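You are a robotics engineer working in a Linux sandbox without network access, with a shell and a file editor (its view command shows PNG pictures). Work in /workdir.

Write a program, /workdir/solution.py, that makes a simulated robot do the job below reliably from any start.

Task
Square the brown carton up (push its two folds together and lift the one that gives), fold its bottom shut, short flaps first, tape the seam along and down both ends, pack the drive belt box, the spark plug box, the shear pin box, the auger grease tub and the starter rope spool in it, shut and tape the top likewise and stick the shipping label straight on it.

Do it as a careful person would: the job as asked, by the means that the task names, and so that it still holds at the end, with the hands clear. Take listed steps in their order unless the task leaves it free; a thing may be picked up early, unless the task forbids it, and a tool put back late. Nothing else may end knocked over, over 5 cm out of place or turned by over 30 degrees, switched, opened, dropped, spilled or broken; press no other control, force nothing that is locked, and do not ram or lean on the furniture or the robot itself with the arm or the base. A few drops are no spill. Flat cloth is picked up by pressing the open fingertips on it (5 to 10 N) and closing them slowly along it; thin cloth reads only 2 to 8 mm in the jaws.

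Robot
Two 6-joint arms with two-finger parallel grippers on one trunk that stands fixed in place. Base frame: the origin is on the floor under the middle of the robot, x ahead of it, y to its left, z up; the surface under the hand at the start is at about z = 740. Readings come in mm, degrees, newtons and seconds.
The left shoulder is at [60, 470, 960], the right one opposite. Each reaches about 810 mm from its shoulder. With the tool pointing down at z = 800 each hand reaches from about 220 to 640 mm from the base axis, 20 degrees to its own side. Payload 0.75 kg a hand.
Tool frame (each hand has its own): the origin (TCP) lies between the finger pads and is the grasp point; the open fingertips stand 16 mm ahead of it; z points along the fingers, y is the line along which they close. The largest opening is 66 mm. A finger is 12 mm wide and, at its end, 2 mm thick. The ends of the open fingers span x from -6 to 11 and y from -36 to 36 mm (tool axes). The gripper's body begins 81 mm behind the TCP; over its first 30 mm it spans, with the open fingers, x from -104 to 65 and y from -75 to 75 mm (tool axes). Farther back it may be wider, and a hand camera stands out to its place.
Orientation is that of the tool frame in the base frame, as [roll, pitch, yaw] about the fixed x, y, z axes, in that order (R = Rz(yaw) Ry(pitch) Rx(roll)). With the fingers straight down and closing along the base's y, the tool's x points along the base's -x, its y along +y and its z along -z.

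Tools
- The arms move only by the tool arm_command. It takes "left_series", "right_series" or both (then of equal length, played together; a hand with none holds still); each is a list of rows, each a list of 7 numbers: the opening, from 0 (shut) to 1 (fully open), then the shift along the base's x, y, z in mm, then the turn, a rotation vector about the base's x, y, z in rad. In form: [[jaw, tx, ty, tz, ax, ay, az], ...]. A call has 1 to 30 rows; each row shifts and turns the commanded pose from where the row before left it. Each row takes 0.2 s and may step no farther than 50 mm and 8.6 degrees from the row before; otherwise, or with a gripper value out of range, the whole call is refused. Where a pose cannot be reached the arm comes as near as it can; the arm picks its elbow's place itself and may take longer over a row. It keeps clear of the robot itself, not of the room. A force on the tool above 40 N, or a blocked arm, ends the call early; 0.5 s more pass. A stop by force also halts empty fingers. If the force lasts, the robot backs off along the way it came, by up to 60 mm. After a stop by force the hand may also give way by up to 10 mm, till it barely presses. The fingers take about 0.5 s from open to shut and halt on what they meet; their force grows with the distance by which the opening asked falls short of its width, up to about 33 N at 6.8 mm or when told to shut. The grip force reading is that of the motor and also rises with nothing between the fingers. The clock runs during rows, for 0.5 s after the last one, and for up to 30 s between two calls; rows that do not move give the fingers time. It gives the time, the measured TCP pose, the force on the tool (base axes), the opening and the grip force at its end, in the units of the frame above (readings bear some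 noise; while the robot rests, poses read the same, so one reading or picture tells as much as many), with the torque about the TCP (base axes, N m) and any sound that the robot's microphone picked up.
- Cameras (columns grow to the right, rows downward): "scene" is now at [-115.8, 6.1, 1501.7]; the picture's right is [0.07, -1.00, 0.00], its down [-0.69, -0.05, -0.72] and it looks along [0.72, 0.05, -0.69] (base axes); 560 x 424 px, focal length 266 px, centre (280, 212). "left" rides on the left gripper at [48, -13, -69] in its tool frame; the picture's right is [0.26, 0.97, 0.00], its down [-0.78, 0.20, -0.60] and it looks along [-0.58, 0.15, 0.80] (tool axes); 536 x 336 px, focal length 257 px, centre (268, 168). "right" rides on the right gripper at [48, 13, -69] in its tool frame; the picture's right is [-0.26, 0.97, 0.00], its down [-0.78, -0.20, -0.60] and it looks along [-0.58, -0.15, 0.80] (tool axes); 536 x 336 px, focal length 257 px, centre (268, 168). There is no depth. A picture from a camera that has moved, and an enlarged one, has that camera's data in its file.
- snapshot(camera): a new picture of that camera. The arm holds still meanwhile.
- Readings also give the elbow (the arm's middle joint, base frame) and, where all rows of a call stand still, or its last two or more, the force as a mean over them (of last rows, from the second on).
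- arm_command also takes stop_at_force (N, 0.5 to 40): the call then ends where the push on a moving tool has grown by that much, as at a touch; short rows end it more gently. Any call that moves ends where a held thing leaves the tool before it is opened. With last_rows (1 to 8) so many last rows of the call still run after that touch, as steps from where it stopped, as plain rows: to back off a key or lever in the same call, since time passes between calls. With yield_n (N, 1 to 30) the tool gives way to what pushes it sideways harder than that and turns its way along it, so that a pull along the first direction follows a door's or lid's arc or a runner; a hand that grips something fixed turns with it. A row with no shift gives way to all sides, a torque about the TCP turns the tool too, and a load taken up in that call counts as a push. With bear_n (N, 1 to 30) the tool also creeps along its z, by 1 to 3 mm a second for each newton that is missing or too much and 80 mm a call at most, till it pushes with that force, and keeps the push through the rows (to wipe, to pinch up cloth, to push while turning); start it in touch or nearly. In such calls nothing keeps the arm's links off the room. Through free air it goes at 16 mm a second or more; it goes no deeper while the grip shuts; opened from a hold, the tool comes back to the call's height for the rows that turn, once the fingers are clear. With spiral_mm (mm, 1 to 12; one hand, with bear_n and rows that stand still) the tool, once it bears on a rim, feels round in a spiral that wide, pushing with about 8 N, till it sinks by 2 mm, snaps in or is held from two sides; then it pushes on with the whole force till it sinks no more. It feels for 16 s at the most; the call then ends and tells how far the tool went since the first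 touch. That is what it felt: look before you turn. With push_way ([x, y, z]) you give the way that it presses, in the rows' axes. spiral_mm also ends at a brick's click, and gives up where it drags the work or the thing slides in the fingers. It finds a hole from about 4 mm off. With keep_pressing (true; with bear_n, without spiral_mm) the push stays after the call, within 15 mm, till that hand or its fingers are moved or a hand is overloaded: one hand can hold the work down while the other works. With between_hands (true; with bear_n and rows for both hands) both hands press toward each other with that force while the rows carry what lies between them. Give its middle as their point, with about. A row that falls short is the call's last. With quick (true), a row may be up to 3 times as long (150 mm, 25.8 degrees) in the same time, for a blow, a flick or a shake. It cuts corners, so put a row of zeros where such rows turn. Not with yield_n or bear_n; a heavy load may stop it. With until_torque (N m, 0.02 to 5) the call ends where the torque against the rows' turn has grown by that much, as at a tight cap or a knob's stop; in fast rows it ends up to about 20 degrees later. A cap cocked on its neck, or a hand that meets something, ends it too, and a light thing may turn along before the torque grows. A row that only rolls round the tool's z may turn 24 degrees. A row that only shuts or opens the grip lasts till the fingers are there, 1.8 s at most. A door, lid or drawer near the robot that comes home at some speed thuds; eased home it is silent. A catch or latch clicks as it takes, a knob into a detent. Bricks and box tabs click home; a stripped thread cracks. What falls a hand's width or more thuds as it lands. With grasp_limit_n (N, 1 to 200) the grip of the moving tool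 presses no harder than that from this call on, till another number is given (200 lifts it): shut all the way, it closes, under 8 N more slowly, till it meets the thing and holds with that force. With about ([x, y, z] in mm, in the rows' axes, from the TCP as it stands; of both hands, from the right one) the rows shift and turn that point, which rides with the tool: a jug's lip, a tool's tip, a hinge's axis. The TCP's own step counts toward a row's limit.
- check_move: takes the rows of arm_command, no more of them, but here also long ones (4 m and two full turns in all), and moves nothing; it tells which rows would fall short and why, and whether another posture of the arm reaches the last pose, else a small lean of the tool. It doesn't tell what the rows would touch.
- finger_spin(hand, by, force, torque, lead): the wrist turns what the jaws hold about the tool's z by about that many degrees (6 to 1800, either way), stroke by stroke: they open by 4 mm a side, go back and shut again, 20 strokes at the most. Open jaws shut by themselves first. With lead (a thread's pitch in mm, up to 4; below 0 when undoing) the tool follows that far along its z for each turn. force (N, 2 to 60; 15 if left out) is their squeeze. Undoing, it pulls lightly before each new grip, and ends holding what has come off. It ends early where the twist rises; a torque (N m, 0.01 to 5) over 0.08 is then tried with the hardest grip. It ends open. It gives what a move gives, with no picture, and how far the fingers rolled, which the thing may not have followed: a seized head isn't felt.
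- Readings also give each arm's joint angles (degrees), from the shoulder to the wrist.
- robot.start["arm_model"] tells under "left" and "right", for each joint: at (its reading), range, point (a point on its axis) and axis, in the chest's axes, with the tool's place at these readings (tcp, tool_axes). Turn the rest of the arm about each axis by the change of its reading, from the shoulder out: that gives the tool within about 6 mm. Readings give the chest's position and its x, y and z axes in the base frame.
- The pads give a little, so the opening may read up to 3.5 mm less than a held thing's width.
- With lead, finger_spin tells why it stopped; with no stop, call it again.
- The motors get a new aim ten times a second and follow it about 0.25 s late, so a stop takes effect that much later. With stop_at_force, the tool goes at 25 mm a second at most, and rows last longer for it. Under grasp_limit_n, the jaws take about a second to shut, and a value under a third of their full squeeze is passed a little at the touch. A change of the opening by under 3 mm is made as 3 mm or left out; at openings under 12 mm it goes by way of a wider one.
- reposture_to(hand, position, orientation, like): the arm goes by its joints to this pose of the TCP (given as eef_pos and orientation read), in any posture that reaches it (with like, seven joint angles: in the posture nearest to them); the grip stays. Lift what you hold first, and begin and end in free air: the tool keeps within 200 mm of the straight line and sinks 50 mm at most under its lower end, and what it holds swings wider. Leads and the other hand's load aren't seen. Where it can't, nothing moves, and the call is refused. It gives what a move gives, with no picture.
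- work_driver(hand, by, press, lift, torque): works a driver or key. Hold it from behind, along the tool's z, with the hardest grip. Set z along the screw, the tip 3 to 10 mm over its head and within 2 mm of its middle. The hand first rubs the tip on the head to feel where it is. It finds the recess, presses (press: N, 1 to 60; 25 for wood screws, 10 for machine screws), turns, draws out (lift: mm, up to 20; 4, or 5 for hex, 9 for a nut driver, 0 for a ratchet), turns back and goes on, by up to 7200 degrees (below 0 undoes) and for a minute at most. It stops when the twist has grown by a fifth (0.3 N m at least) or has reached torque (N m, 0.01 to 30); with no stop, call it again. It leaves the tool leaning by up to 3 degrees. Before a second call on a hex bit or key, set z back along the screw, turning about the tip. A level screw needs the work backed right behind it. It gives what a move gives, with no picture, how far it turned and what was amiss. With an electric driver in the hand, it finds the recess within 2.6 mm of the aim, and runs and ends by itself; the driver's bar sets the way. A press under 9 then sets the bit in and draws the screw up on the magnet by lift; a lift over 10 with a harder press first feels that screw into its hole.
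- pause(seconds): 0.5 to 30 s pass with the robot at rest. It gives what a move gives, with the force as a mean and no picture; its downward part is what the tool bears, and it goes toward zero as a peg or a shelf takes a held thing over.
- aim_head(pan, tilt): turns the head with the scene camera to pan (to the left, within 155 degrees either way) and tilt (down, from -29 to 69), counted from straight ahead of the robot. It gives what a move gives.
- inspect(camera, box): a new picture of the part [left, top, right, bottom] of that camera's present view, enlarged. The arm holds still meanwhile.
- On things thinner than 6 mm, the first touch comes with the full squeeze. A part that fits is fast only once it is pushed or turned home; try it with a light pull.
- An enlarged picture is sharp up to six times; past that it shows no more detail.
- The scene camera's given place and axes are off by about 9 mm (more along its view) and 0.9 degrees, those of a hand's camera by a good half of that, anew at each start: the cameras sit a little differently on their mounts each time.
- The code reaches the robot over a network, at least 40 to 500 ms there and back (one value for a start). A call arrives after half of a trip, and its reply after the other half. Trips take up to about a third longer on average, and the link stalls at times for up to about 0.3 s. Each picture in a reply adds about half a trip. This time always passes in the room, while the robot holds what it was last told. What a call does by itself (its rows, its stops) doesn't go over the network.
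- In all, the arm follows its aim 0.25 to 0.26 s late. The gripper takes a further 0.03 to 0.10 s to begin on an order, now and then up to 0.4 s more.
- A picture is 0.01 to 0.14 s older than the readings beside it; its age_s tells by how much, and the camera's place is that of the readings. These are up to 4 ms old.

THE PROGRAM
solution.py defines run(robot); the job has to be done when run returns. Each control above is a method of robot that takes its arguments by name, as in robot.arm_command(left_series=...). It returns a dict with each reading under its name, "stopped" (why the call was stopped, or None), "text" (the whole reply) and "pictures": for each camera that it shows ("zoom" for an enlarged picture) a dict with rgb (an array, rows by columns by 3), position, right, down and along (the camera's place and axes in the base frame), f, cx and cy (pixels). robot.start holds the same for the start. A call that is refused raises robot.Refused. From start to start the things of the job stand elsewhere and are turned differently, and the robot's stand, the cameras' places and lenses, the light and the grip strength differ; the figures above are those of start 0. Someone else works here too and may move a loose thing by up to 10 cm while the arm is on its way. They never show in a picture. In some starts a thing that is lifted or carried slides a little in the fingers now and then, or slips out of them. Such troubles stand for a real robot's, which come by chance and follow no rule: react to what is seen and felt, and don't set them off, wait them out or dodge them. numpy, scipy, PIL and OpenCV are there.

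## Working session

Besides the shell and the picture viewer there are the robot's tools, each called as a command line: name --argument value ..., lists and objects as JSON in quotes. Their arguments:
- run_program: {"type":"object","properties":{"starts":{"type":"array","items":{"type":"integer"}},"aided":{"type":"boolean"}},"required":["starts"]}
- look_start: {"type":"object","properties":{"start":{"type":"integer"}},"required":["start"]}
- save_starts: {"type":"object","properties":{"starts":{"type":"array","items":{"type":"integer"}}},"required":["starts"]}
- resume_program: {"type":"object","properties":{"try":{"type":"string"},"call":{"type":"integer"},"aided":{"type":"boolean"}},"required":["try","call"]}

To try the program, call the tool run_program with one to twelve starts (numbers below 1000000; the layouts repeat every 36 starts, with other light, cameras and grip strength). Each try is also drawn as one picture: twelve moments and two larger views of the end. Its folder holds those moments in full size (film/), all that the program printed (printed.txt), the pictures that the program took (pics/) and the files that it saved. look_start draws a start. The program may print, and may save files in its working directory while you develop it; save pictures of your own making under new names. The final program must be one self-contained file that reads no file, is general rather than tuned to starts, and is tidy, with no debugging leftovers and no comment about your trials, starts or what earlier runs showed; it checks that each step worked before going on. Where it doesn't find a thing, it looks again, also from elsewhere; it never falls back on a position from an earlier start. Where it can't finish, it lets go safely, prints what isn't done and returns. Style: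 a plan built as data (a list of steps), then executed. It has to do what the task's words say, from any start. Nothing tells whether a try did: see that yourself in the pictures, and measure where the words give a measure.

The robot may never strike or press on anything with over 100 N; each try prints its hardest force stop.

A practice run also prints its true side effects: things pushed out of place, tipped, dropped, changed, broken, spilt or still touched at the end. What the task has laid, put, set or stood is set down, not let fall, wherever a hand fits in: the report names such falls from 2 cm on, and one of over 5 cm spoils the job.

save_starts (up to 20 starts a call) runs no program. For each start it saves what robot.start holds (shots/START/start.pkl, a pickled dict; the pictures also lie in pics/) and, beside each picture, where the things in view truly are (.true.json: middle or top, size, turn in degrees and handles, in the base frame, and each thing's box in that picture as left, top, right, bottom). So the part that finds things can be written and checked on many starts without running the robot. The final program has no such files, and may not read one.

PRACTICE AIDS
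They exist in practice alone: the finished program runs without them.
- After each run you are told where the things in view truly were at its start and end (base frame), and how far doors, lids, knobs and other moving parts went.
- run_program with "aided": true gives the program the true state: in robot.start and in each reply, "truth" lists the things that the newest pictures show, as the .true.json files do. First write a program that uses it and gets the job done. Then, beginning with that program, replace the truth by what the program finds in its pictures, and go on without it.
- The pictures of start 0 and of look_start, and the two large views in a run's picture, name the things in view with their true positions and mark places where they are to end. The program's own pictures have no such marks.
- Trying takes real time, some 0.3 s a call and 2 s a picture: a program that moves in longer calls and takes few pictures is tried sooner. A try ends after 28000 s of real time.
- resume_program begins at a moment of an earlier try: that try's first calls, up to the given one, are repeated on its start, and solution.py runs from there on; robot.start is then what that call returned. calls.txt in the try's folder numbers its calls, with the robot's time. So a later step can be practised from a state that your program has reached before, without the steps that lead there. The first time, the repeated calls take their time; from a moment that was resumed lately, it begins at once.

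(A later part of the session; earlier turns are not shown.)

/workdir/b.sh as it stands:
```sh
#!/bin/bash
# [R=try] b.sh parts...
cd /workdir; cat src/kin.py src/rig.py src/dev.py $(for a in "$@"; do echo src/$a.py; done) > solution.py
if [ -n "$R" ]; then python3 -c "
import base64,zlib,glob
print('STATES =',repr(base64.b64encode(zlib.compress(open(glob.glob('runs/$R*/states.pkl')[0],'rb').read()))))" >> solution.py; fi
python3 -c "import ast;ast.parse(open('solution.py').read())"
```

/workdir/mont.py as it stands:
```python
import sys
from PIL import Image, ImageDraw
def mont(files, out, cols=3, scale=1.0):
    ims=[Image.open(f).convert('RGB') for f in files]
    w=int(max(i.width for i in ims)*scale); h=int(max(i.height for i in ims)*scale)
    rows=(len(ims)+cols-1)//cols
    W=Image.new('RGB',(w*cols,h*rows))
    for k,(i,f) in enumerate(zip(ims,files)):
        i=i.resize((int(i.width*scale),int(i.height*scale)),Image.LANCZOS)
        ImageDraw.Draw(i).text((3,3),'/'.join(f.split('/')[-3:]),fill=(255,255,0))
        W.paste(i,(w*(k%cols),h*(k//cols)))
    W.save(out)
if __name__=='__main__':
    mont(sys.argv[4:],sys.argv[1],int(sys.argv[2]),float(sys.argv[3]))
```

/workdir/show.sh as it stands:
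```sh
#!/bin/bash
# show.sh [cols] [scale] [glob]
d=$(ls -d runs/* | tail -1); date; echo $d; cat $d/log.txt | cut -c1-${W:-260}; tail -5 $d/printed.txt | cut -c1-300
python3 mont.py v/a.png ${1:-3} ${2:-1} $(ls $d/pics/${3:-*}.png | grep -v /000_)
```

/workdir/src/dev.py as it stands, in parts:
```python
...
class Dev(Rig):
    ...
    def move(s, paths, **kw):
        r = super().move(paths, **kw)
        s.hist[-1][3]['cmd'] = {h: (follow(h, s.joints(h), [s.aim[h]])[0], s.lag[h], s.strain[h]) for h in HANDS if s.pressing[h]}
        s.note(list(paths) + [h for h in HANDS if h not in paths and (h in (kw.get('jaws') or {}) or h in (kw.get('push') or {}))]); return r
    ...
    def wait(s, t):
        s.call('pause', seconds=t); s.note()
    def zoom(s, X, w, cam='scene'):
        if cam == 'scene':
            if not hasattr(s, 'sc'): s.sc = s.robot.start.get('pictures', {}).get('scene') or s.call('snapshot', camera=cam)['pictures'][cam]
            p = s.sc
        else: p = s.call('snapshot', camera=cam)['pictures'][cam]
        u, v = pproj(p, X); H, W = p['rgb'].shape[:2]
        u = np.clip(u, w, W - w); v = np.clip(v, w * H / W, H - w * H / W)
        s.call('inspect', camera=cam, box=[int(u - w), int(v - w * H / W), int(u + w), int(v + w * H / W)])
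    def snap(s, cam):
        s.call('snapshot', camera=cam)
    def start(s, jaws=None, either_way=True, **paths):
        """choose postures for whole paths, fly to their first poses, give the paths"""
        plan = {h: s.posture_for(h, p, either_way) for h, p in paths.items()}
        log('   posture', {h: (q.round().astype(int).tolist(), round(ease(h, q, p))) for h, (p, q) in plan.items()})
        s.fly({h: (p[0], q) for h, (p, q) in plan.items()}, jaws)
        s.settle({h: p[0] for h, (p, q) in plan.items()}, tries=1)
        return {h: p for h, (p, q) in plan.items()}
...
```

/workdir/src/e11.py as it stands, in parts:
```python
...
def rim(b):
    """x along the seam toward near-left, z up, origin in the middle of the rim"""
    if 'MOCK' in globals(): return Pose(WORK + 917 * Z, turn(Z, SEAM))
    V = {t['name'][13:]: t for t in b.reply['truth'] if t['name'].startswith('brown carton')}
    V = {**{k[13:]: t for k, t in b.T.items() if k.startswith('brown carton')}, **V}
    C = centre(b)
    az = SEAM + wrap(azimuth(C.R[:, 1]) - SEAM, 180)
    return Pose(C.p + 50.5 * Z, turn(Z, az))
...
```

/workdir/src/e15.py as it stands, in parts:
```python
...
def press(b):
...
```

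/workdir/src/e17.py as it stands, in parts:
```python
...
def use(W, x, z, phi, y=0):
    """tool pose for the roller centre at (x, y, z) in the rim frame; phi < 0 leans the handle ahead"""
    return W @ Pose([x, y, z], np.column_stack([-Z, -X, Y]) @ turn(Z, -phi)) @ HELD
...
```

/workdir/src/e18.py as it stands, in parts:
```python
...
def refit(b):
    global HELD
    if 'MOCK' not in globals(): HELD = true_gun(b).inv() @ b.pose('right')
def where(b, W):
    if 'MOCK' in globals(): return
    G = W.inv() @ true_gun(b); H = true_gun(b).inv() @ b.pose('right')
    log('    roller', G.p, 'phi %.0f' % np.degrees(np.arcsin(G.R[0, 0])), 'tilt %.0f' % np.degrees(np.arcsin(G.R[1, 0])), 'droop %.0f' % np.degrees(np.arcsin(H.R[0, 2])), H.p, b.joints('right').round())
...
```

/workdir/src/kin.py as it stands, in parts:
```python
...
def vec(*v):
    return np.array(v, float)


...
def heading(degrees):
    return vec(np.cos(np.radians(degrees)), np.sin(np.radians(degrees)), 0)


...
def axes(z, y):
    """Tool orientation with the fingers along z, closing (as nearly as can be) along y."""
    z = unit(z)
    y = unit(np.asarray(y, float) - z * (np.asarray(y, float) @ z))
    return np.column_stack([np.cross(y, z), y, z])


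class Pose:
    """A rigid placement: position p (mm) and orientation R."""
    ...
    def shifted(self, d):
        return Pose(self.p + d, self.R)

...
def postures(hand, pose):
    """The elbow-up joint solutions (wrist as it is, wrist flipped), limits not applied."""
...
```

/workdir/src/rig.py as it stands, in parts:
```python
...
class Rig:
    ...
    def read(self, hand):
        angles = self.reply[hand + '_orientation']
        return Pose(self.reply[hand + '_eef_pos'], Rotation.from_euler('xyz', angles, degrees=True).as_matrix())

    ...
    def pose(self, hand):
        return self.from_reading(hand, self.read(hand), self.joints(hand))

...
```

resume_program --try "049_start22" --call 153 --aided true

```text
start 22: the program crashed; ended at 251 s after 12 calls; force stops 0; side effects: spares gun is still touched; picture: runs/050_start22/film.png
truly, at the start (base frame, mm): drive belt box middle [562.0, 139.0, 753.0], turned -174.0 degrees; brown carton inside top [325.0, 70.0, 818.0], turned -90.0 degrees; spark plug box middle [374.0, 417.0, 752.0], turned 113.0 degrees; shear pin box middle [587.0, 270.0, 754.0], turned -155.0 degrees; auger grease tub middle [540.0, 34.0, 758.0], turned -16.0 degrees; starter rope spool middle [289.0, 379.0, 755.0], turned -103.0 degrees; shipping label middle [515.0, -275.0, 815.0], turned -90.0 degrees; brown carton back bottom flap middle [281.0, -80.0, 751.0], turned to 0.0 degrees (shut 90.0, open 0.0); brown carton back wall middle [370.0, -80.0, 751.0], turned to 178.0 degrees (shut 90.0, open 0.0); brown carton front bottom flap middle [281.0, 70.0, 742.0], turned to 0.0 degrees (shut 90.0, open 0.0); brown carton left bottom flap middle [285.0, 105.0, 748.0], turned to 0.0 degrees (shut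 90.0, open 0.0); brown carton back top flap middle [459.0, -80.0, 751.0], turned to 0.0 degrees (shut 90.0, open 0.0); brown carton left wall middle [370.0, 105.0, 748.0], turned to 2.0 degrees (shut 90.0, open 0.0); brown carton front top flap middle [459.0, 70.0, 742.0], turned to 0.0 degrees (shut 90.0, open 0.0); brown carton left top flap middle [455.0, 105.0, 748.0], turned to 0.0 degrees (shut 90.0, open 0.0); label feeder middle [541.0, -275.0, 777.0], turned -90.0 degrees
truly, at the end (base frame, mm): brown carton middle [382.0, 0.0, 866.0], turned 145.0 degrees; drive belt box middle [562.0, 139.0, 753.0], turned -174.0 degrees; brown carton inside top [338.0, -63.0, 911.0], turned 145.0 degrees; spark plug box middle [374.0, 417.0, 752.0], turned 113.0 degrees; shear pin box middle [587.0, 270.0, 754.0], turned -155.0 degrees; auger grease tub middle [540.0, 34.0, 758.0], turned -16.0 degrees; starter rope spool middle [289.0, 379.0, 755.0], turned -103.0 degrees; shipping label middle [515.0, -275.0, 815.0], turned -90.0 degrees; brown carton front bottom flap middle [360.0, -31.0, 917.0], turned to 90.3 degrees (shut 90.0, open 0.0); red tape gun middle [268.0, -164.0, 1178.0], turned -35.0 degrees; brown carton left bottom flap middle [398.0, -105.0, 913.0], turned to 90.0 degrees (shut 90.0, open 0.0); brown carton back bottom flap middle [314.0, -94.0, 917.0], turned to 90.0 degrees (shut 90.0, open 0.0); brown carton right bottom flap middle [276.0, -21.0, 913.0], turned to 90.0 degrees (shut 90.0, open 0.0); brown carton left wall middle [429.0, -127.0, 866.0], turned to 89.4 degrees (shut 90.0, open 0.0); brown carton right wall middle [245.0, 1.0, 866.0], turned to 89.4 degrees (shut 90.0, open 0.0); brown carton back wall middle [293.0, -125.0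, 866.0], turned to 90.6 degrees (shut 90.0, open 0.0)
truly, parts that move: brown carton back bottom flap turns from 90 (shut) to 0 (open) degrees: 0 at the start, 0 to 90.2 on the way, 90 at the end; brown carton back wall turns from 90 (shut) to 0 (open) degrees: 178 at the start, 90.6 to 178 on the way, 90.6 at the end; brown carton front bottom flap turns from 90 (shut) to 0 (open) degrees: 0 at the start, 0 to 90.3 on the way, 90.3 at the end; brown carton left bottom flap turns from 90 (shut) to 0 (open) degrees: 0 at the start, 0 to 90 on the way, 90 at the end; brown carton back top flap turns from 90 (shut) to 0 (open) degrees: 0 at the start, 0 to 0.3 on the way, 0.3 at the end; brown carton left wall turns from 90 (shut) to 0 (open) degrees: 2 at the start, 2 to 89.4 on the way, 89.4 at the end; brown carton front top flap turns from 90 (shut) to 0 (open) degrees: 0 at the start, 0 to 0 on the way, 0 at the end; brown carton left top flap turns from 90 (shut) to 0 (open) degrees: 0 at the start, 0 to 0 on the way, 0 at the end
Traceback (most recent call last):
  File "solution.py", line 617, in run
    b.start(left=[Pose(W @ vec(-150, -70, 70), axes(-Z + 0.4 * W.R[:, 1] - 0.2 * m, W.R[:, 1]))], either_way=False); b.snap('left')
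    ~~~~~~~^^^^^^^^^^^^^^^^^^^^^^^^^^^^^^^^^^^^^^^^^^^^^^^^^^^^^^^^^^^^^^^^^^^^^^^^^^^^^^^^^^^^^^^^^^^^^^^^^^^^^^^^
  File "solution.py", line 392, in start
    plan = {h: s.posture_for(h, p, either_way) for h, p in paths.items()}
               ~~~~~~~~~~~~~^^^^^^^^^^^^^^^^^^
  File "solution.py", line 305, in posture_for
    raise Stuck(f'the {hand} hand has no posture for {np.round(poses[0].p)}')
<run_path>.Stuck: the left hand has no posture for [501. -91. 986.]
```

```bash
cd /workdir && ./show.sh 4 0.8 | sed 's/BBF.*car/car/; s/ gun [-0-9 yt]*//'
```

```text
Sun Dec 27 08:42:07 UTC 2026
runs/050_start22
state of 241.8
#0 t242 start || car 382 0 866 y145 t90
#1 t243 start || car 382 0 866 y145 t90
#4 t245 away 165.2 60 |r 209 43 1178 e 4 2 -2 F 0 0 -7 w22 || car 382 0 866 y145 t90
    roller [161.6   3.6  51.7] phi -9 tilt 2 droop 51 [-208.4   30.7  -10.6] [ 83.  19.  49. -24.  81.  21.]
#6 t247 away 135.2 90 |r 230 24 1212 e -1 1 1 F 0 0 -6 w22 || car 382 0 866 y145 t90
    roller [136.8   5.7  84.9] phi -9 tilt 1 droop 51 [-208.3   31.4  -10.4] [ 79.  18.  43. -22.  85.  16.]
#8 t249 away 85.2 110 |r 273 -5 1230 e 2 0 -1 F 1 1 -7 w22 || car 382 0 866 y145 t90heard: snap
    roller [ 87.    4.  103.3] phi -8 tilt 1 droop 51 [-208.1   30.9  -10.2] [ 72.  16.  42. -18.  86.   9.]
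#10 t251 away 85.2 110 |r 252 -140 1240 e 0 -2 10 F 1 5 0 w22 || car 382 0 866 y145 t90
    roller [ 29.6 122.8 114.4] phi -8 tilt -0 droop 51 [-207.1   32.5  -10.6] [ 68. -13.  78. -15.  78.   7.]
    plan = {h: s.posture_for(h, p, either_way) for h, p in paths.items()}
               ~~~~~~~~~~~~~^^^^^^^^^^^^^^^^^^
  File "solution.py", line 305, in posture_for
    raise Stuck(f'the {hand} hand has no posture for {np.round(poses[0].p)}')
<run_path>.Stuck: the left hand has no posture for [501. -91. 986.]
```

View /workdir/v/a.png

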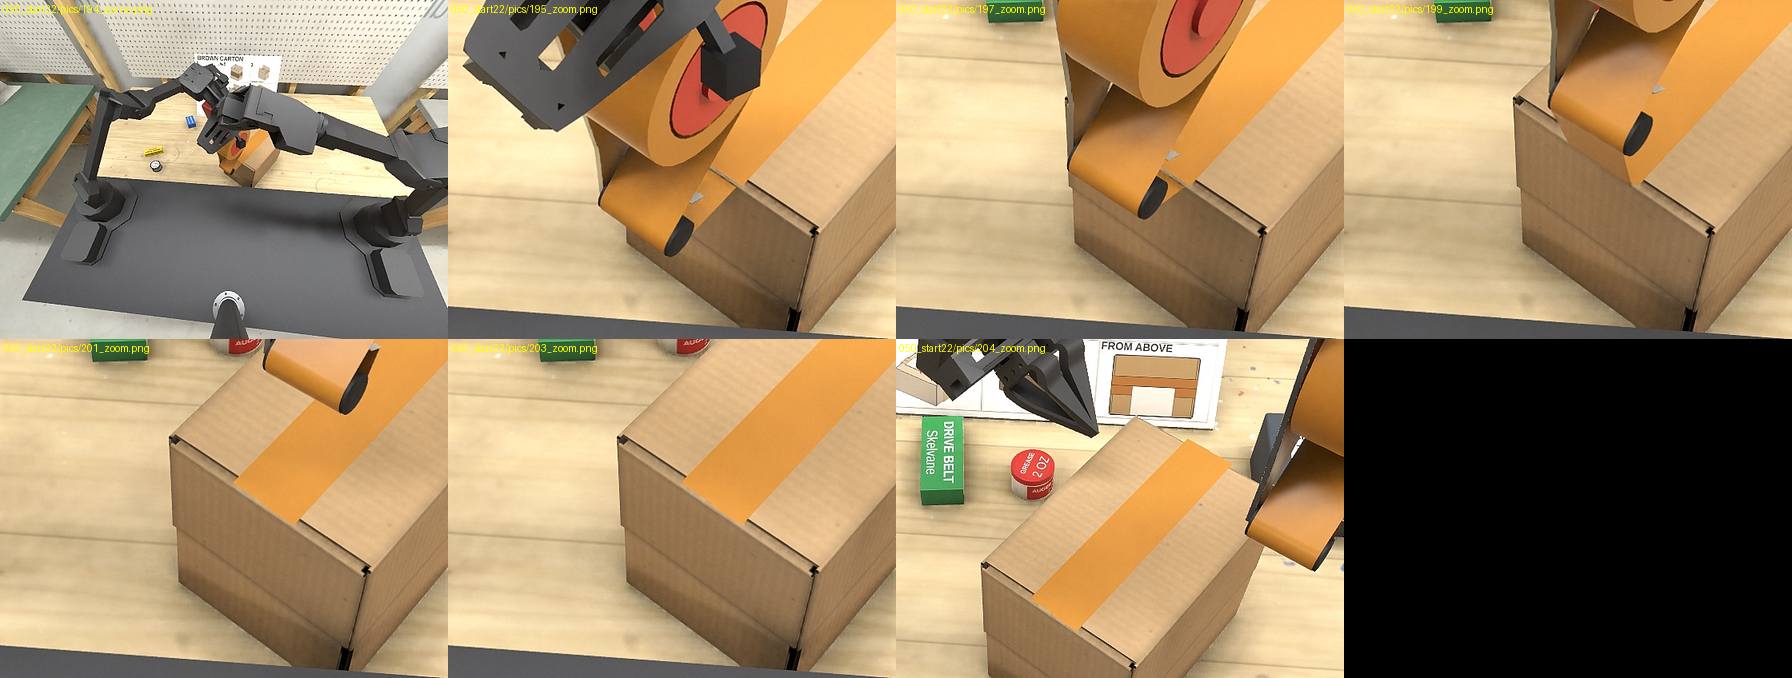

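```bash
cd /workdir && cat > src/e19.py <<'E'
def run(robot):
    b = Dev(robot); b.wait(0.5)
    if 'MOCK' in globals():
        press(b); b.start(either_way=False, right=[use(rim(b), 120, 0, -45)])
    W = rim(b); m = W.R[:, 0]; L = 125.2
    refit(b)
    b.move({}, push={'left': -20 * Z}, rest=1)
    for z in (-10, -20, -32, -44, -56):
        b.tag = f'down {z}'; b.move({'right': use(W, L, z, -52)}, step=4, push={'right': -11 * m}, rest=1); where(b, W)
    b.tag = 'off'; b.move({'right': use(W, L + 35, -50, -45)}, step=6); where(b, W)
    b.zoom(W @ vec(L, 0, -20), 46)
    for x, z, phi in ((L + 45, -50, -25), (L + 45, 0, -15), (L + 40, 50, -10), (L - 40, 100, -10)):
        b.tag = f'away {x} {z}'; b.move({'right': use(W, x, z, phi)}, step=10); where(b, W)
    b.move({'right': use(W, L - 100, 100, -10, y=150)}, step=20)
    b.zoom(W @ vec(L, 0, -20), 46)
    b.tag = 'left look'
    b.move({'left': b.pose('left').shifted(80 * Z + 30 * X)})
    b.start(left=[Pose([520, -110, 930], axes(heading(-80) - 0.3 * Z, -Z))], either_way=False); b.snap('left')
E
R=049 ./b.sh e11 e15 e17 e18 e19; python3 mock.py 22
```

```text
         ~~~~~~~~^^^
  File "/workdir/solution.py", line 615, in run
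    b.tag = f'down {z}'; b.move({'right': use(W, L, z, -52)}, step=4, push={'right': -11 * m}, rest=1); where(b, W)
                         ~~~~~~^^^^^^^^^^^^^^^^^^^^^^^^^^^^^^^^^^^^^^^^^^^^^^^^^^^^^^^^^^^^^^^^^^^^^^^
  File "/workdir/solution.py", line 356, in move
    r = super().move(paths, **kw)
  File "/workdir/solution.py", line 271, in move
    plans = {h: self.rows(h, dense[h] + dense[h][-1:] * rest, push.get(h, np.zeros(3))) for h in paths}
                ~~~~~~~~~^^^^^^^^^^^^^^^^^^^^^^^^^^^^^^^^^^^^^^^^^^^^^^^^^^^^^^^^^^^^^^
  File "/workdir/solution.py", line 250, in rows
    raise Stuck(f'the {hand} hand cannot reach {np.round(pose.p)}')
<run_path>.Stuck: the right hand cannot reach [ 144.  126. 1063.]

press {'mutual': 2, 'r.slack': 9}
time 14 tags 2
```

```bash
cd /workdir && sed -i 's/use(W, L, z, -52)/use(W, L, z, -46)/; s/- 0.3 \* Z, -Z))/- 0.3 * Z, Z))/; s/use(rim(b), 120, 0, -45)/use(rim(b), 120, -10, -40)/' src/e19.py; R=049 ./b.sh e11 e15 e17 e18 e19; python3 mock.py 22 | tail -5; python3 - <<'E'
exec(open('/workdir/src/kin.py').read())
for y in (Z,-Z): print(postures('left',Pose([520, -110, 930], axes(heading(-80) - 0.3 * Z, y))))
E
```

```text
down -20 {'mutual': 11, 'r.slack': 10}
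down -32 {'mutual': 16, 'r.slack': 14}
down -44 {'mutual': 21}
down -56 {'mutual': 26}
time 22 tags 7
[array([ 42.54023358,  59.39830962,  44.89793808,  81.15014876,
        36.12670393, 178.49411758]), array([ 42.54023358,  59.39830962,  44.89793808, -98.84985124,
       -36.12670393,  -1.50588242])]
[array([42.54023358, 59.39830962, 44.89793808, 81.15014876, 36.12670393,
       -1.50588242]), array([ 42.54023358,  59.39830962,  44.89793808, -98.84985124,
       -36.12670393, 178.49411758])]
```

resume_program --try "049_start22" --call 142 --aided true

```text
start 22: the program ran to its end; ended at 256 s after 21 calls; force stops 0; side effects: spares gun is still touched; picture: runs/051_start22/film.png
truly, at the start (base frame, mm): drive belt box middle [562.0, 139.0, 753.0], turned -174.0 degrees; brown carton inside top [325.0, 70.0, 818.0], turned -90.0 degrees; spark plug box middle [374.0, 417.0, 752.0], turned 113.0 degrees; shear pin box middle [587.0, 270.0, 754.0], turned -155.0 degrees; auger grease tub middle [540.0, 34.0, 758.0], turned -16.0 degrees; starter rope spool middle [289.0, 379.0, 755.0], turned -103.0 degrees; shipping label middle [515.0, -275.0, 815.0], turned -90.0 degrees; brown carton back bottom flap middle [281.0, -80.0, 751.0], turned to 0.0 degrees (shut 90.0, open 0.0); brown carton back wall middle [370.0, -80.0, 751.0], turned to 178.0 degrees (shut 90.0, open 0.0); brown carton front bottom flap middle [281.0, 70.0, 742.0], turned to 0.0 degrees (shut 90.0, open 0.0); brown carton left bottom flap middle [285.0, 105.0, 748.0], turned to 0.0 degrees (shut 90.0, open 0.0); brown carton back top flap middle [459.0, -80.0, 751.0], turned to 0.0 degrees (shut 90.0, open 0.0); brown carton left wall middle [370.0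, 105.0, 748.0], turned to 2.0 degrees (shut 90.0, open 0.0); brown carton front top flap middle [459.0, 70.0, 742.0], turned to 0.0 degrees (shut 90.0, open 0.0); brown carton left top flap middle [455.0, 105.0, 748.0], turned to 0.0 degrees (shut 90.0, open 0.0); label feeder middle [541.0, -275.0, 777.0], turned -90.0 degrees
truly, at the end (base frame, mm): brown carton middle [375.0, 5.0, 866.0], turned 143.0 degrees; drive belt box middle [562.0, 139.0, 753.0], turned -174.0 degrees; brown carton inside top [330.0, -56.0, 911.0], turned 143.0 degrees; spark plug box middle [374.0, 417.0, 752.0], turned 113.0 degrees; shear pin box middle [587.0, 270.0, 754.0], turned -155.0 degrees; auger grease tub middle [540.0, 34.0, 758.0], turned -16.0 degrees; starter rope spool middle [289.0, 379.0, 755.0], turned -103.0 degrees; shipping label middle [515.0, -275.0, 815.0], turned -90.0 degrees; red tape gun middle [236.0, -178.0, 1178.0], turned -26.0 degrees; brown carton left wall middle [419.0, -123.0, 866.0], turned to 89.4 degrees (shut 90.0, open 0.0); brown carton left top flap middle [419.0, -123.0, 782.0], turned to -0.0 degrees (shut 90.0, open 0.0); brown carton front bottom flap middle [353.0, -25.0, 917.0], turned to 90.3 degrees (shut 90.0, open 0.0); brown carton back bottom flap middle [306.0, -87.0, 917.0], turned to 89.9 degrees (shut 90.0, open 0.0); label feeder middle [541.0, -275.0, 777.0], turned -90.0 degrees; brown carton back wall middle [283.0, -117.0, 866.0], turned to 90.6 degrees (shut 90.0, open 0.0); leaflet middle [739.0, 35.0, 873.0], turned -90.0 degrees
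truly, parts that move: brown carton back bottom flap turns from 90 (shut) to 0 (open) degrees: 0 at the start, 0 to 90.2 on the way, 89.9 at the end; brown carton back wall turns from 90 (shut) to 0 (open) degrees: 178 at the start, 90.6 to 178 on the way, 90.6 at the end; brown carton front bottom flap turns from 90 (shut) to 0 (open) degrees: 0 at the start, 0 to 90.3 on the way, 90.3 at the end; brown carton left bottom flap turns from 90 (shut) to 0 (open) degrees: 0 at the start, 0 to 90 on the way, 90 at the end; brown carton back top flap turns from 90 (shut) to 0 (open) degrees: 0 at the start, 0 to 0 on the way, 0 at the end; brown carton left wall turns from 90 (shut) to 0 (open) degrees: 2 at the start, 2 to 89.4 on the way, 89.4 at the end; brown carton front top flap turns from 90 (shut) to 0 (open) degrees: 0 at the start, 0 to 0 on the way, 0 at the end; brown carton left top flap turns from 90 (shut) to 0 (open) degrees: 0 at the start, 0 to 0 on the way, -0 at the end
```

```bash
cd /workdir && ./show.sh 2 1 | sed 's/BBF.*car/car/; s/ gun [-0-9 yt]*//'
```

```text
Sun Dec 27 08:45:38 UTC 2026
runs/051_start22
state of 226.4
#0 t226 start || car 375 6 866 y143 t90
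#1 t228 start || car 375 6 866 y143 t90
#2 t228 start |l 378 -12 918 e -6 2 -13 F 0 0 17 w0
#3 t230 down -10 |r 142 103 1075 e 10 -1 0 F -4 8 -2 w22 || car 375 6 866 y143 t90
    roller [125.7  -4.4 -17.1] phi -42 tilt 0 droop 49 [-209.5   30.5   -9.5] [ 99.  42.  41. -59.  91.  24.]
#4 t231 down -20 |r 142 104 1062 e 10 -1 -4 F -4 13 -1 w22 || car 375 6 866 y143 t90
    roller [125.2  -3.5 -29.8] phi -43 tilt 1 droop 48 [-209.5   30.7   -9.3] [ 99.  42.  44. -60.  90.  26.]
#5 t233 down -32 |r 142 104 1049 e 10 -1 -5 F -4 11 -3 w22 || car 375 6 866 y143 t90
    roller [124.6  -2.6 -42.8] phi -43 tilt 1 droop 48 [-209.9   30.3   -9.9] [ 99.  42.  47. -60.  88.  29.]
#6 t234 down -44 |r 142 103 1036 e 10 -1 -5 F -4 13 -2 w23 || car 376 6 866 y143 t90
    roller [124.6  -2.5 -54.8] phi -43 tilt 1 droop 48 [-209.6   30.1   -9.6] [ 99.  42.  49. -60.  87.  31.]
#7 t236 down -56 |r 142 102 1025 e 10 -2 -5 F -5 11 -1 w23 || car 376 5 866 y143 t90
    roller [124.   -1.7 -66.8] phi -43 tilt 1 droop 49 [-209.8   30.5   -9.7] [ 99.  42.  52. -60.  86.  33.]
#8 t238 off |r 103 122 1037 e -3 -1 0 F 0 -5 -3 w23 || car 376 5 866 y143 t90
    roller [170.2   0.3 -55.7] phi -42 tilt -1 droop 49 [-209.2   30.5   -9.1] [103.  49.  36. -59.  91.  26.]
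#11 t240 away 170.2 -50 |r 151 94 1065 e 0 4 -4 F -1 10 -2 w23 || car 376 5 866 y143 t90
    roller [183.5  -0.1 -54.7] phi -21 tilt 1 droop 49 [-207.3   28.4   -9.4] [ 95.  30.  57. -44.  77.  36.]
#12 t242 away 170.2 0 |r 180 70 1128 e 1 1 1 F 0 1 -6 w22 || car 376 6 866 y143 t90
    roller [180.4  -2.7   3.8] phi -12 tilt -0 droop 49 [-206.3   29.    -9.5] [ 89.  21.  58. -35.  74.  32.]
#13 t244 away 165.2 50 |r 200 55 1180 e 1 1 2 F 1 1 -8 w22 || car 376 6 866 y143 t90
    roller [174.1  -0.8  55. ] phi -7 tilt -0 droop 49 [-206.6   29.8  -10.3] [ 85.  20.  49. -28.  79.  25.]
#14 t247 away 85.2 100 |r 263 7 1230 e 1 0 1 F 0 1 -6 w22 || car 376 5 866 y143 t90heard: snap
    roller [ 94.4  -4.2 105. ] phi -7 tilt -1 droop 50 [-205.8   30.4   -9.9] [ 75.  16.  45. -22.  82.  14.]
#15 t249 away 85.2 100 |r 220 -154 1240 e -1 -4 11 F 1 5 0 w22 || car 376 5 866 y143 t90
#17 t250 left look |l 408 -11 997 e 0 0 -1 F -9 6 -2 w0 || car 375 5 866 y143 t90
   posture {'left': ([43, 59, 45, -99, -36, -2], 11)}
#19 t255 left look |l 524 -108 928 e 4 2 -2 F -2 2 -2 w0 || car 375 5 866 y143 t90
#20 t256 left look |l 521 -111 929 e 1 -1 -1 F 8 -5 -1 w0
```

View /workdir/v/a.png

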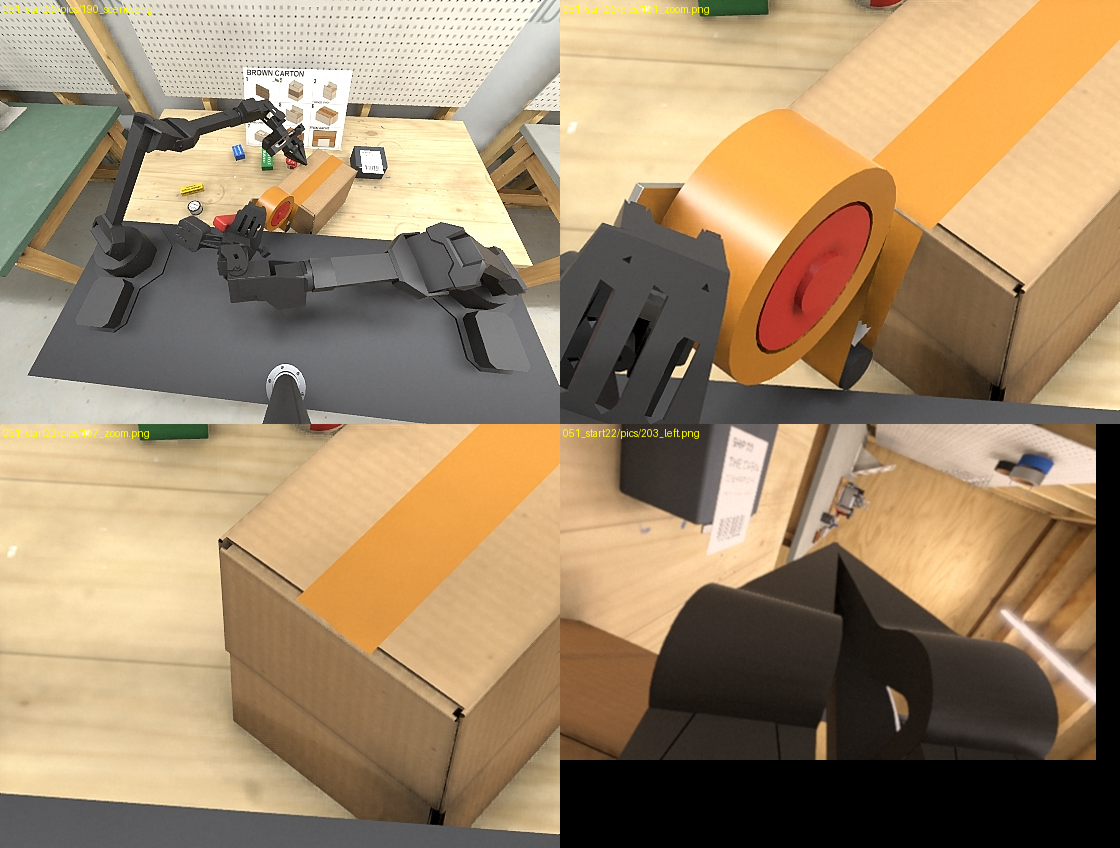

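```bash
cd /workdir && sed -i 's/use(W, L, z, -46)/use(W, L, z, -60)/; s/for z in (-10, -20, -32, -44, -56)/for z in (-15, -30, -45)/; s/-11 \* m/-8 * m/; s/b.start(left=\[Pose(\[520, -110, 930\]/b.start(jaws={"left": 66}, left=[Pose([520, -110, 910]/; s/use(W, L + 35, -50, -45)/use(W, L + 25, -50, -50)/' src/e19.py; R=049 ./b.sh e11 e15 e17 e18 e19
```

```text
(no output)
```

resume_program --try "049_start22" --call 142 --aided true

```text
start 22: the program crashed; ended at 229 s after 2 calls; force stops 0; side effects: spares front bottom is still touched; spares gun is still touched; picture: runs/052_start22/film.png
truly, at the start (base frame, mm): drive belt box middle [562.0, 139.0, 753.0], turned -174.0 degrees; brown carton inside top [325.0, 70.0, 818.0], turned -90.0 degrees; spark plug box middle [374.0, 417.0, 752.0], turned 113.0 degrees; shear pin box middle [587.0, 270.0, 754.0], turned -155.0 degrees; auger grease tub middle [540.0, 34.0, 758.0], turned -16.0 degrees; starter rope spool middle [289.0, 379.0, 755.0], turned -103.0 degrees; shipping label middle [515.0, -275.0, 815.0], turned -90.0 degrees; brown carton back bottom flap middle [281.0, -80.0, 751.0], turned to 0.0 degrees (shut 90.0, open 0.0); brown carton back wall middle [370.0, -80.0, 751.0], turned to 178.0 degrees (shut 90.0, open 0.0); brown carton front bottom flap middle [281.0, 70.0, 742.0], turned to 0.0 degrees (shut 90.0, open 0.0); brown carton left bottom flap middle [285.0, 105.0, 748.0], turned to 0.0 degrees (shut 90.0, open 0.0); brown carton back top flap middle [459.0, -80.0, 751.0], turned to 0.0 degrees (shut 90.0, open 0.0); brown carton left wall middle [370.0, 105.0, 748.0], turned to 2.0 degrees (shut 90.0, open 0.0); brown carton front top flap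 middle [459.0, 70.0, 742.0], turned to 0.0 degrees (shut 90.0, open 0.0); brown carton left top flap middle [455.0, 105.0, 748.0], turned to 0.0 degrees (shut 90.0, open 0.0); label feeder middle [541.0, -275.0, 777.0], turned -90.0 degrees
truly, at the end (base frame, mm): brown carton middle [375.0, 6.0, 866.0], turned 143.0 degrees; drive belt box middle [562.0, 139.0, 753.0], turned -174.0 degrees; brown carton inside top [330.0, -56.0, 911.0], turned 143.0 degrees; spark plug box middle [374.0, 417.0, 752.0], turned 113.0 degrees; shear pin box middle [587.0, 270.0, 754.0], turned -155.0 degrees; auger grease tub middle [540.0, 34.0, 758.0], turned -16.0 degrees; starter rope spool middle [289.0, 379.0, 755.0], turned -103.0 degrees; shipping label middle [515.0, -275.0, 815.0], turned -90.0 degrees; brown carton front bottom flap middle [353.0, -25.0, 917.0], turned to 90.3 degrees (shut 90.0, open 0.0); red tape gun middle [172.0, 55.0, 1050.0], turned -38.0 degrees; brown carton left bottom flap middle [389.0, -99.0, 913.0], turned to 90.0 degrees (shut 90.0, open 0.0); brown carton back bottom flap middle [306.0, -86.0, 917.0], turned to 90.0 degrees (shut 90.0, open 0.0); brown carton left wall middle [419.0, -122.0, 866.0], turned to 89.4 degrees (shut 90.0, open 0.0); brown carton right wall middle [239.0, 11.0, 866.0], turned to 89.4 degrees (shut 90.0, open 0.0); brown carton back wall middle [283.0, -117.0, 866.0], turned to 90.6 degrees (shut 90.0, open 0.0); brown carton right top flap middle [239.0, 11.0, 781.0], turned to -0.0 degrees (shut 90.0, open 0.0)
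truly, parts that move: brown carton back bottom flap turns from 90 (shut) to 0 (open) degrees: 0 at the start, 0 to 90.1 on the way, 90 at the end; brown carton back wall turns from 90 (shut) to 0 (open) degrees: 178 at the start, 90.6 to 178 on the way, 90.6 at the end; brown carton front bottom flap turns from 90 (shut) to 0 (open) degrees: 0 at the start, 0 to 90.3 on the way, 90.3 at the end; brown carton left bottom flap turns from 90 (shut) to 0 (open) degrees: 0 at the start, 0 to 90 on the way, 90 at the end; brown carton back top flap turns from 90 (shut) to 0 (open) degrees: 0 at the start, 0 to 0 on the way, 0 at the end; brown carton left wall turns from 90 (shut) to 0 (open) degrees: 2 at the start, 2 to 89.4 on the way, 89.4 at the end; brown carton front top flap turns from 90 (shut) to 0 (open) degrees: 0 at the start, 0 to 0 on the way, 0 at the end; brown carton left top flap turns from 90 (shut) to 0 (open) degrees: 0 at the start, 0 to 0 on the way, 0 at the end
Traceback (most recent call last):
  File "solution.py", line 615, in run
    b.tag = f'down {z}'; b.move({'right': use(W, L, z, -60)}, step=4, push={'right': -8 * m}, rest=1); where(b, W)
                         ~~~~~~^^^^^^^^^^^^^^^^^^^^^^^^^^^^^^^^^^^^^^^^^^^^^^^^^^^^^^^^^^^^^^^^^^^^^^
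  File "solution.py", line 356, in move
    r = super().move(paths, **kw)
  File "solution.py", line 271, in move
    plans = {h: self.rows(h, dense[h] + dense[h][-1:] * rest, push.get(h, np.zeros(3))) for h in paths}
                ~~~~~~~~~^^^^^^^^^^^^^^^^^^^^^^^^^^^^^^^^^^^^^^^^^^^^^^^^^^^^^^^^^^^^^^
  File "solution.py", line 250, in rows
    raise Stuck(f'the {hand} hand cannot reach {np.round(pose.p)}')
<run_path>.Stuck: the right hand cannot reach [ 102.  127. 1034.]
```

```bash
cd /workdir && ./show.sh 3 1 '*[mt]' | sed 's/BBF.*car/car/; s/ gun [-0-9 yt]*//'
```

```text
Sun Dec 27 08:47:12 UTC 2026
runs/052_start22
state of 226.4
#0 t226 start || car 375 6 866 y143 t90
#1 t228 start || car 375 6 866 y143 t90
#2 t228 start |l 378 -12 918 e -6 2 -13 F 0 0 17 w0
    plans = {h: self.rows(h, dense[h] + dense[h][-1:] * rest, push.get(h, np.zeros(3))) for h in paths}
                ~~~~~~~~~^^^^^^^^^^^^^^^^^^^^^^^^^^^^^^^^^^^^^^^^^^^^^^^^^^^^^^^^^^^^^^
  File "solution.py", line 250, in rows
    raise Stuck(f'the {hand} hand cannot reach {np.round(pose.p)}')
<run_path>.Stuck: the right hand cannot reach [ 102.  127. 1034.]ls: cannot access 'runs/052_start22/pics/*[mt].png': No such file or directory
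Traceback (most recent call last):
  File "/workdir/mont.py", line 14, in <module>
    mont(sys.argv[4:],sys.argv[1],int(sys.argv[2]),float(sys.argv[3]))
    ~~~~^^^^^^^^^^^^^^^^^^^^^^^^^^^^^^^^^^^^^^^^^^^^^^^^^^^^^^^^^^^^^^
  File "/workdir/mont.py", line 5, in mont
    w=int(max(i.width for i in ims)*scale); h=int(max(i.height for i in ims)*scale)
          ~~~^^^^^^^^^^^^^^^^^^^^^^
ValueError: max() iterable argument is empty
```

View /workdir/v/a.png

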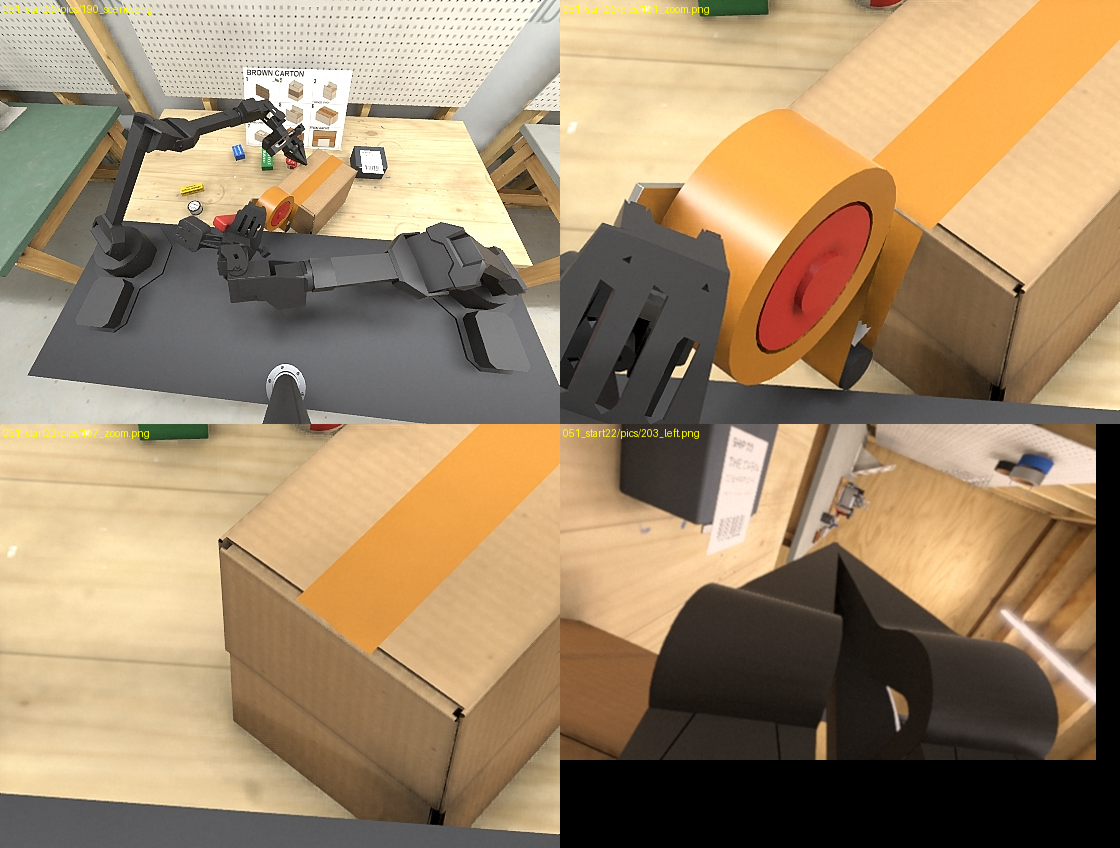

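```bash
cd /workdir && python3 - <<'E'
s=open('src/e19.py').read()
s=s.replace("""    b.move({}, push={'left': -20 * Z}, rest=1)
""","""    b.move({'left': b.pose('left').shifted(20 * Z)})
    b.tag = 'nudge'; b.move({'right': [use(W, L + 3, -15, -46), use(W, L - 70, -15, -46)]}, step=6); W = rim(b); m = W.R[:, 0]; where(b, W)
    b.move({'left': b.pose('left').shifted(-22 * Z - 15 * m)}, step=8, push={'left': -20 * Z}, rest=1)
""").replace("Pose([520, -110, 910]","Pose([545, -95, 910]")
open('src/e19.py','w').write(s)
E
R=049 ./b.sh e11 e15 e17 e18 e19; python3 - <<'E'
exec(open('/workdir/src/kin.py').read())
for p in ([545,-95,910],[560,-110,910],[560,-130,910]): print(postures('left',Pose(p, axes(heading(-70) - 0.3 * Z, Z))))
E
sed -i 's/Pose(\[545, -95, 910\], axes(heading(-80)/Pose([560, -110, 910], axes(heading(-62)/' src/e19.py;  R=049 ./b.sh e11 e15 e17 e18 e19
```

```text
[array([ 42.55815204,  58.32886393,  51.03061276,  91.38680796,
        26.20229323, 169.96775529]), array([ 42.55815204,  58.32886393,  51.03061276, -88.61319204,
       -26.20229323, -10.03224471])]
[array([  42.6457997 ,   65.41139334,   36.76904818,   77.02769952,
         26.84882148, -173.97829377]), array([  42.6457997 ,   65.41139334,   36.76904818, -102.97230048,
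        -26.84882148,    6.02170623])]
[array([  44.04018255,   74.41401266,   18.61698242,   60.06782313,
         28.93466757, -154.62316651]), array([  44.04018255,   74.41401266,   18.61698242, -119.93217687,
        -28.93466757,   25.37683349])]
```

resume_program --try "049_start22" --call 142 --aided true

```text
start 22: the program crashed; ended at 254 s after 16 calls; force stops 0; side effects: spares front bottom is still touched; spares gun is still touched; picture: runs/053_start22/film.png
truly, at the start (base frame, mm): drive belt box middle [562.0, 139.0, 753.0], turned -174.0 degrees; brown carton inside top [325.0, 70.0, 818.0], turned -90.0 degrees; spark plug box middle [374.0, 417.0, 752.0], turned 113.0 degrees; shear pin box middle [587.0, 270.0, 754.0], turned -155.0 degrees; auger grease tub middle [540.0, 34.0, 758.0], turned -16.0 degrees; starter rope spool middle [289.0, 379.0, 755.0], turned -103.0 degrees; shipping label middle [515.0, -275.0, 815.0], turned -90.0 degrees; brown carton back bottom flap middle [281.0, -80.0, 751.0], turned to 0.0 degrees (shut 90.0, open 0.0); brown carton back wall middle [370.0, -80.0, 751.0], turned to 178.0 degrees (shut 90.0, open 0.0); brown carton front bottom flap middle [281.0, 70.0, 742.0], turned to 0.0 degrees (shut 90.0, open 0.0); brown carton left bottom flap middle [285.0, 105.0, 748.0], turned to 0.0 degrees (shut 90.0, open 0.0); brown carton back top flap middle [459.0, -80.0, 751.0], turned to 0.0 degrees (shut 90.0, open 0.0); brown carton left wall middle [370.0, 105.0, 748.0], turned to 2.0 degrees (shut 90.0, open 0.0); brown carton front top flap middle [459.0, 70.0, 742.0], turned to 0.0 degrees (shut 90.0, open 0.0); brown carton left top flap middle [455.0, 105.0, 748.0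], turned to 0.0 degrees (shut 90.0, open 0.0); label feeder middle [541.0, -275.0, 777.0], turned -90.0 degrees
truly, at the end (base frame, mm): brown carton middle [429.0, -34.0, 866.0], turned 145.0 degrees; drive belt box middle [562.0, 139.0, 753.0], turned -174.0 degrees; brown carton inside top [385.0, -96.0, 911.0], turned 145.0 degrees; spark plug box middle [374.0, 417.0, 752.0], turned 113.0 degrees; shear pin box middle [587.0, 270.0, 754.0], turned -155.0 degrees; auger grease tub middle [540.0, 34.0, 758.0], turned -16.0 degrees; starter rope spool middle [289.0, 379.0, 755.0], turned -103.0 degrees; shipping label middle [515.0, -275.0, 815.0], turned -90.0 degrees; brown carton front bottom flap middle [407.0, -65.0, 917.0], turned to 90.3 degrees (shut 90.0, open 0.0); brown carton right bottom flap middle [324.0, -54.0, 913.0], turned to 90.0 degrees (shut 90.0, open 0.0); red tape gun middle [295.0, -217.0, 1177.0], turned -21.0 degrees; brown carton back bottom flap middle [361.0, -127.0, 917.0], turned to 89.8 degrees (shut 90.0, open 0.0); brown carton right wall middle [292.0, -32.0, 866.0], turned to 89.4 degrees (shut 90.0, open 0.0); brown carton left bottom flap middle [445.0, -138.0, 913.0], turned to 90.0 degrees (shut 90.0, open 0.0); brown carton front top flap middle [428.0, -34.0, 778.0], turned to 1.2 degrees (shut 90.0, open 0.0); brown carton back wall middle [339.0, -159.0, 866.0], turned to 90.6 degrees (shut 90.0, open 0.0)
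truly, parts that move: brown carton back bottom flap turns from 90 (shut) to 0 (open) degrees: 0 at the start, 0 to 90.1 on the way, 89.8 at the end; brown carton back wall turns from 90 (shut) to 0 (open) degrees: 178 at the start, 90.6 to 178 on the way, 90.6 at the end; brown carton front bottom flap turns from 90 (shut) to 0 (open) degrees: 0 at the start, 0 to 90.3 on the way, 90.3 at the end; brown carton left bottom flap turns from 90 (shut) to 0 (open) degrees: 0 at the start, 0 to 90 on the way, 90 at the end; brown carton back top flap turns from 90 (shut) to 0 (open) degrees: 0 at the start, 0 to 0 on the way, 0 at the end; brown carton left wall turns from 90 (shut) to 0 (open) degrees: 2 at the start, 2 to 89.4 on the way, 89.4 at the end; brown carton front top flap turns from 90 (shut) to 0 (open) degrees: 0 at the start, 0 to 1.2 on the way, 1.2 at the end; brown carton left top flap turns from 90 (shut) to 0 (open) degrees: 0 at the start, 0 to 0 on the way, 0 at the end
Traceback (most recent call last):
  File "solution.py", line 625, in run
    b.move({'left': b.pose('left').shifted(80 * Z + 30 * X)})
    ~~~~~~^^^^^^^^^^^^^^^^^^^^^^^^^^^^^^^^^^^^^^^^^^^^^^^^^^^
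  File "solution.py", line 356, in move
    r = super().move(paths, **kw)
  File "solution.py", line 271, in move
    plans = {h: self.rows(h, dense[h] + dense[h][-1:] * rest, push.get(h, np.zeros(3))) for h in paths}
                ~~~~~~~~~^^^^^^^^^^^^^^^^^^^^^^^^^^^^^^^^^^^^^^^^^^^^^^^^^^^^^^^^^^^^^^
  File "solution.py", line 250, in rows
    raise Stuck(f'the {hand} hand cannot reach {np.round(pose.p)}')
<run_path>.Stuck: the left hand cannot reach [417. -19. 997.]
```

```bash
cd /workdir && ./show.sh 3 1 '*[mt]' | sed 's/BBF.*car/car/; s/ gun [-0-9 yt]*//'
```

```text
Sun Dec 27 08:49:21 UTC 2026
runs/053_start22
state of 226.4
#0 t226 start || car 375 6 866 y143 t90
#1 t228 start || car 375 6 866 y143 t90
#2 t228 start |l 377 -10 927 e -2 2 -11 F -1 1 -3 w0 || car 375 5 866 y143 t90
#3 t232 nudge |r 184 65 1066 e -4 2 -4 F -1 9 -2 w22 || car 429 -33 866 y145 t90
    roller [124.8  -4.5 -16. ] phi -47 tilt 1 droop 49 [-209.2   31.   -10. ] [ 95.  29.  66. -60.  80.  30.]
#4 t234 nudge |l 386 -18 917 e -5 1 9 F -4 5 24 w0 || car 429 -34 866 y145 t90
#5 t237 down -15 |r 160 72 1040 e 8 -6 6 F 0 -6 -5 w22 || car 429 -34 866 y145 t90
    roller [125.1   3.3 -21.8] phi -55 tilt 1 droop 48 [-210.6   30.9   -9.7] [ 99.  35.  65. -68.  86.  32.]
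#6 t239 down -30 |r 159 72 1025 e 8 -6 6 F -2 3 -2 w22 || car 429 -34 866 y145 t90
    roller [125.5   0.3 -36.7] phi -55 tilt 0 droop 49 [-210.4   30.8   -9.8] [ 99.  36.  67. -69.  85.  34.]
#7 t240 down -45 |r 159 73 1011 e 7 -5 7 F -3 3 -2 w22 || car 429 -34 866 y145 t90
    roller [126.8   2.1 -51. ] phi -55 tilt 0 droop 48 [-210.1   30.4  -10.1] [ 99.  37.  68. -69.  84.  36.]
#8 t242 off |r 152 76 1026 e 0 -1 0 F 0 2 -7 w22 || car 429 -34 866 y145 t90
    roller [159.1   1.5 -57. ] phi -46 tilt -0 droop 49 [-209.1   29.9  -10.1] [ 99.  34.  67. -63.  81.  35.]
#11 t244 away 170.2 -50 |r 202 44 1073 e 0 1 3 F -1 8 -2 w22 || car 429 -34 866 y145 t90
    roller [183.9  -0.7 -46.7] phi -20 tilt 0 droop 49 [-206.2   28.6   -9.4] [ 88.  17.  77. -44.  66.  35.]
#12 t246 away 170.2 0 |r 232 23 1128 e 1 1 1 F 0 0 -7 w22 || car 429 -34 866 y145 t90
    roller [182.9  -2.7   4. ] phi -11 tilt -1 droop 50 [-205.6   29.7   -9.5] [ 81.  11.  73. -31.  65.  26.]
#13 t248 away 165.2 50 |r 251 10 1178 e 1 1 0 F 0 1 -8 w22 || car 429 -34 866 y145 t90
    roller [175.8  -4.1  54.1] phi -7 tilt -1 droop 50 [-204.9   30.    -9.8] [ 76.  10.  64. -23.  70.  18.]
#14 t251 away 85.2 100 |r 318 -38 1230 e 2 -1 2 F -3 -6 -9 w22 || car 429 -34 866 y145 t90heard: snap
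    roller [ 94.7  -2.9 106.1] phi -7 tilt -1 droop 49 [-205.3   31.4   -9.9] [ 65.   9.  55. -15.  76.   4.]
#15 t253 away 85.2 100 |r 279 -196 1237 e -1 -2 9 F 1 3 -1 w22 || car 429 -34 866 y145 t90
    plans = {h: self.rows(h, dense[h] + dense[h][-1:] * rest, push.get(h, np.zeros(3))) for h in paths}
                ~~~~~~~~~^^^^^^^^^^^^^^^^^^^^^^^^^^^^^^^^^^^^^^^^^^^^^^^^^^^^^^^^^^^^^^
  File "solution.py", line 250, in rows
    raise Stuck(f'the {hand} hand cannot reach {np.round(pose.p)}')
<run_path>.Stuck: the left hand cannot reach [417. -19. 997.]
```

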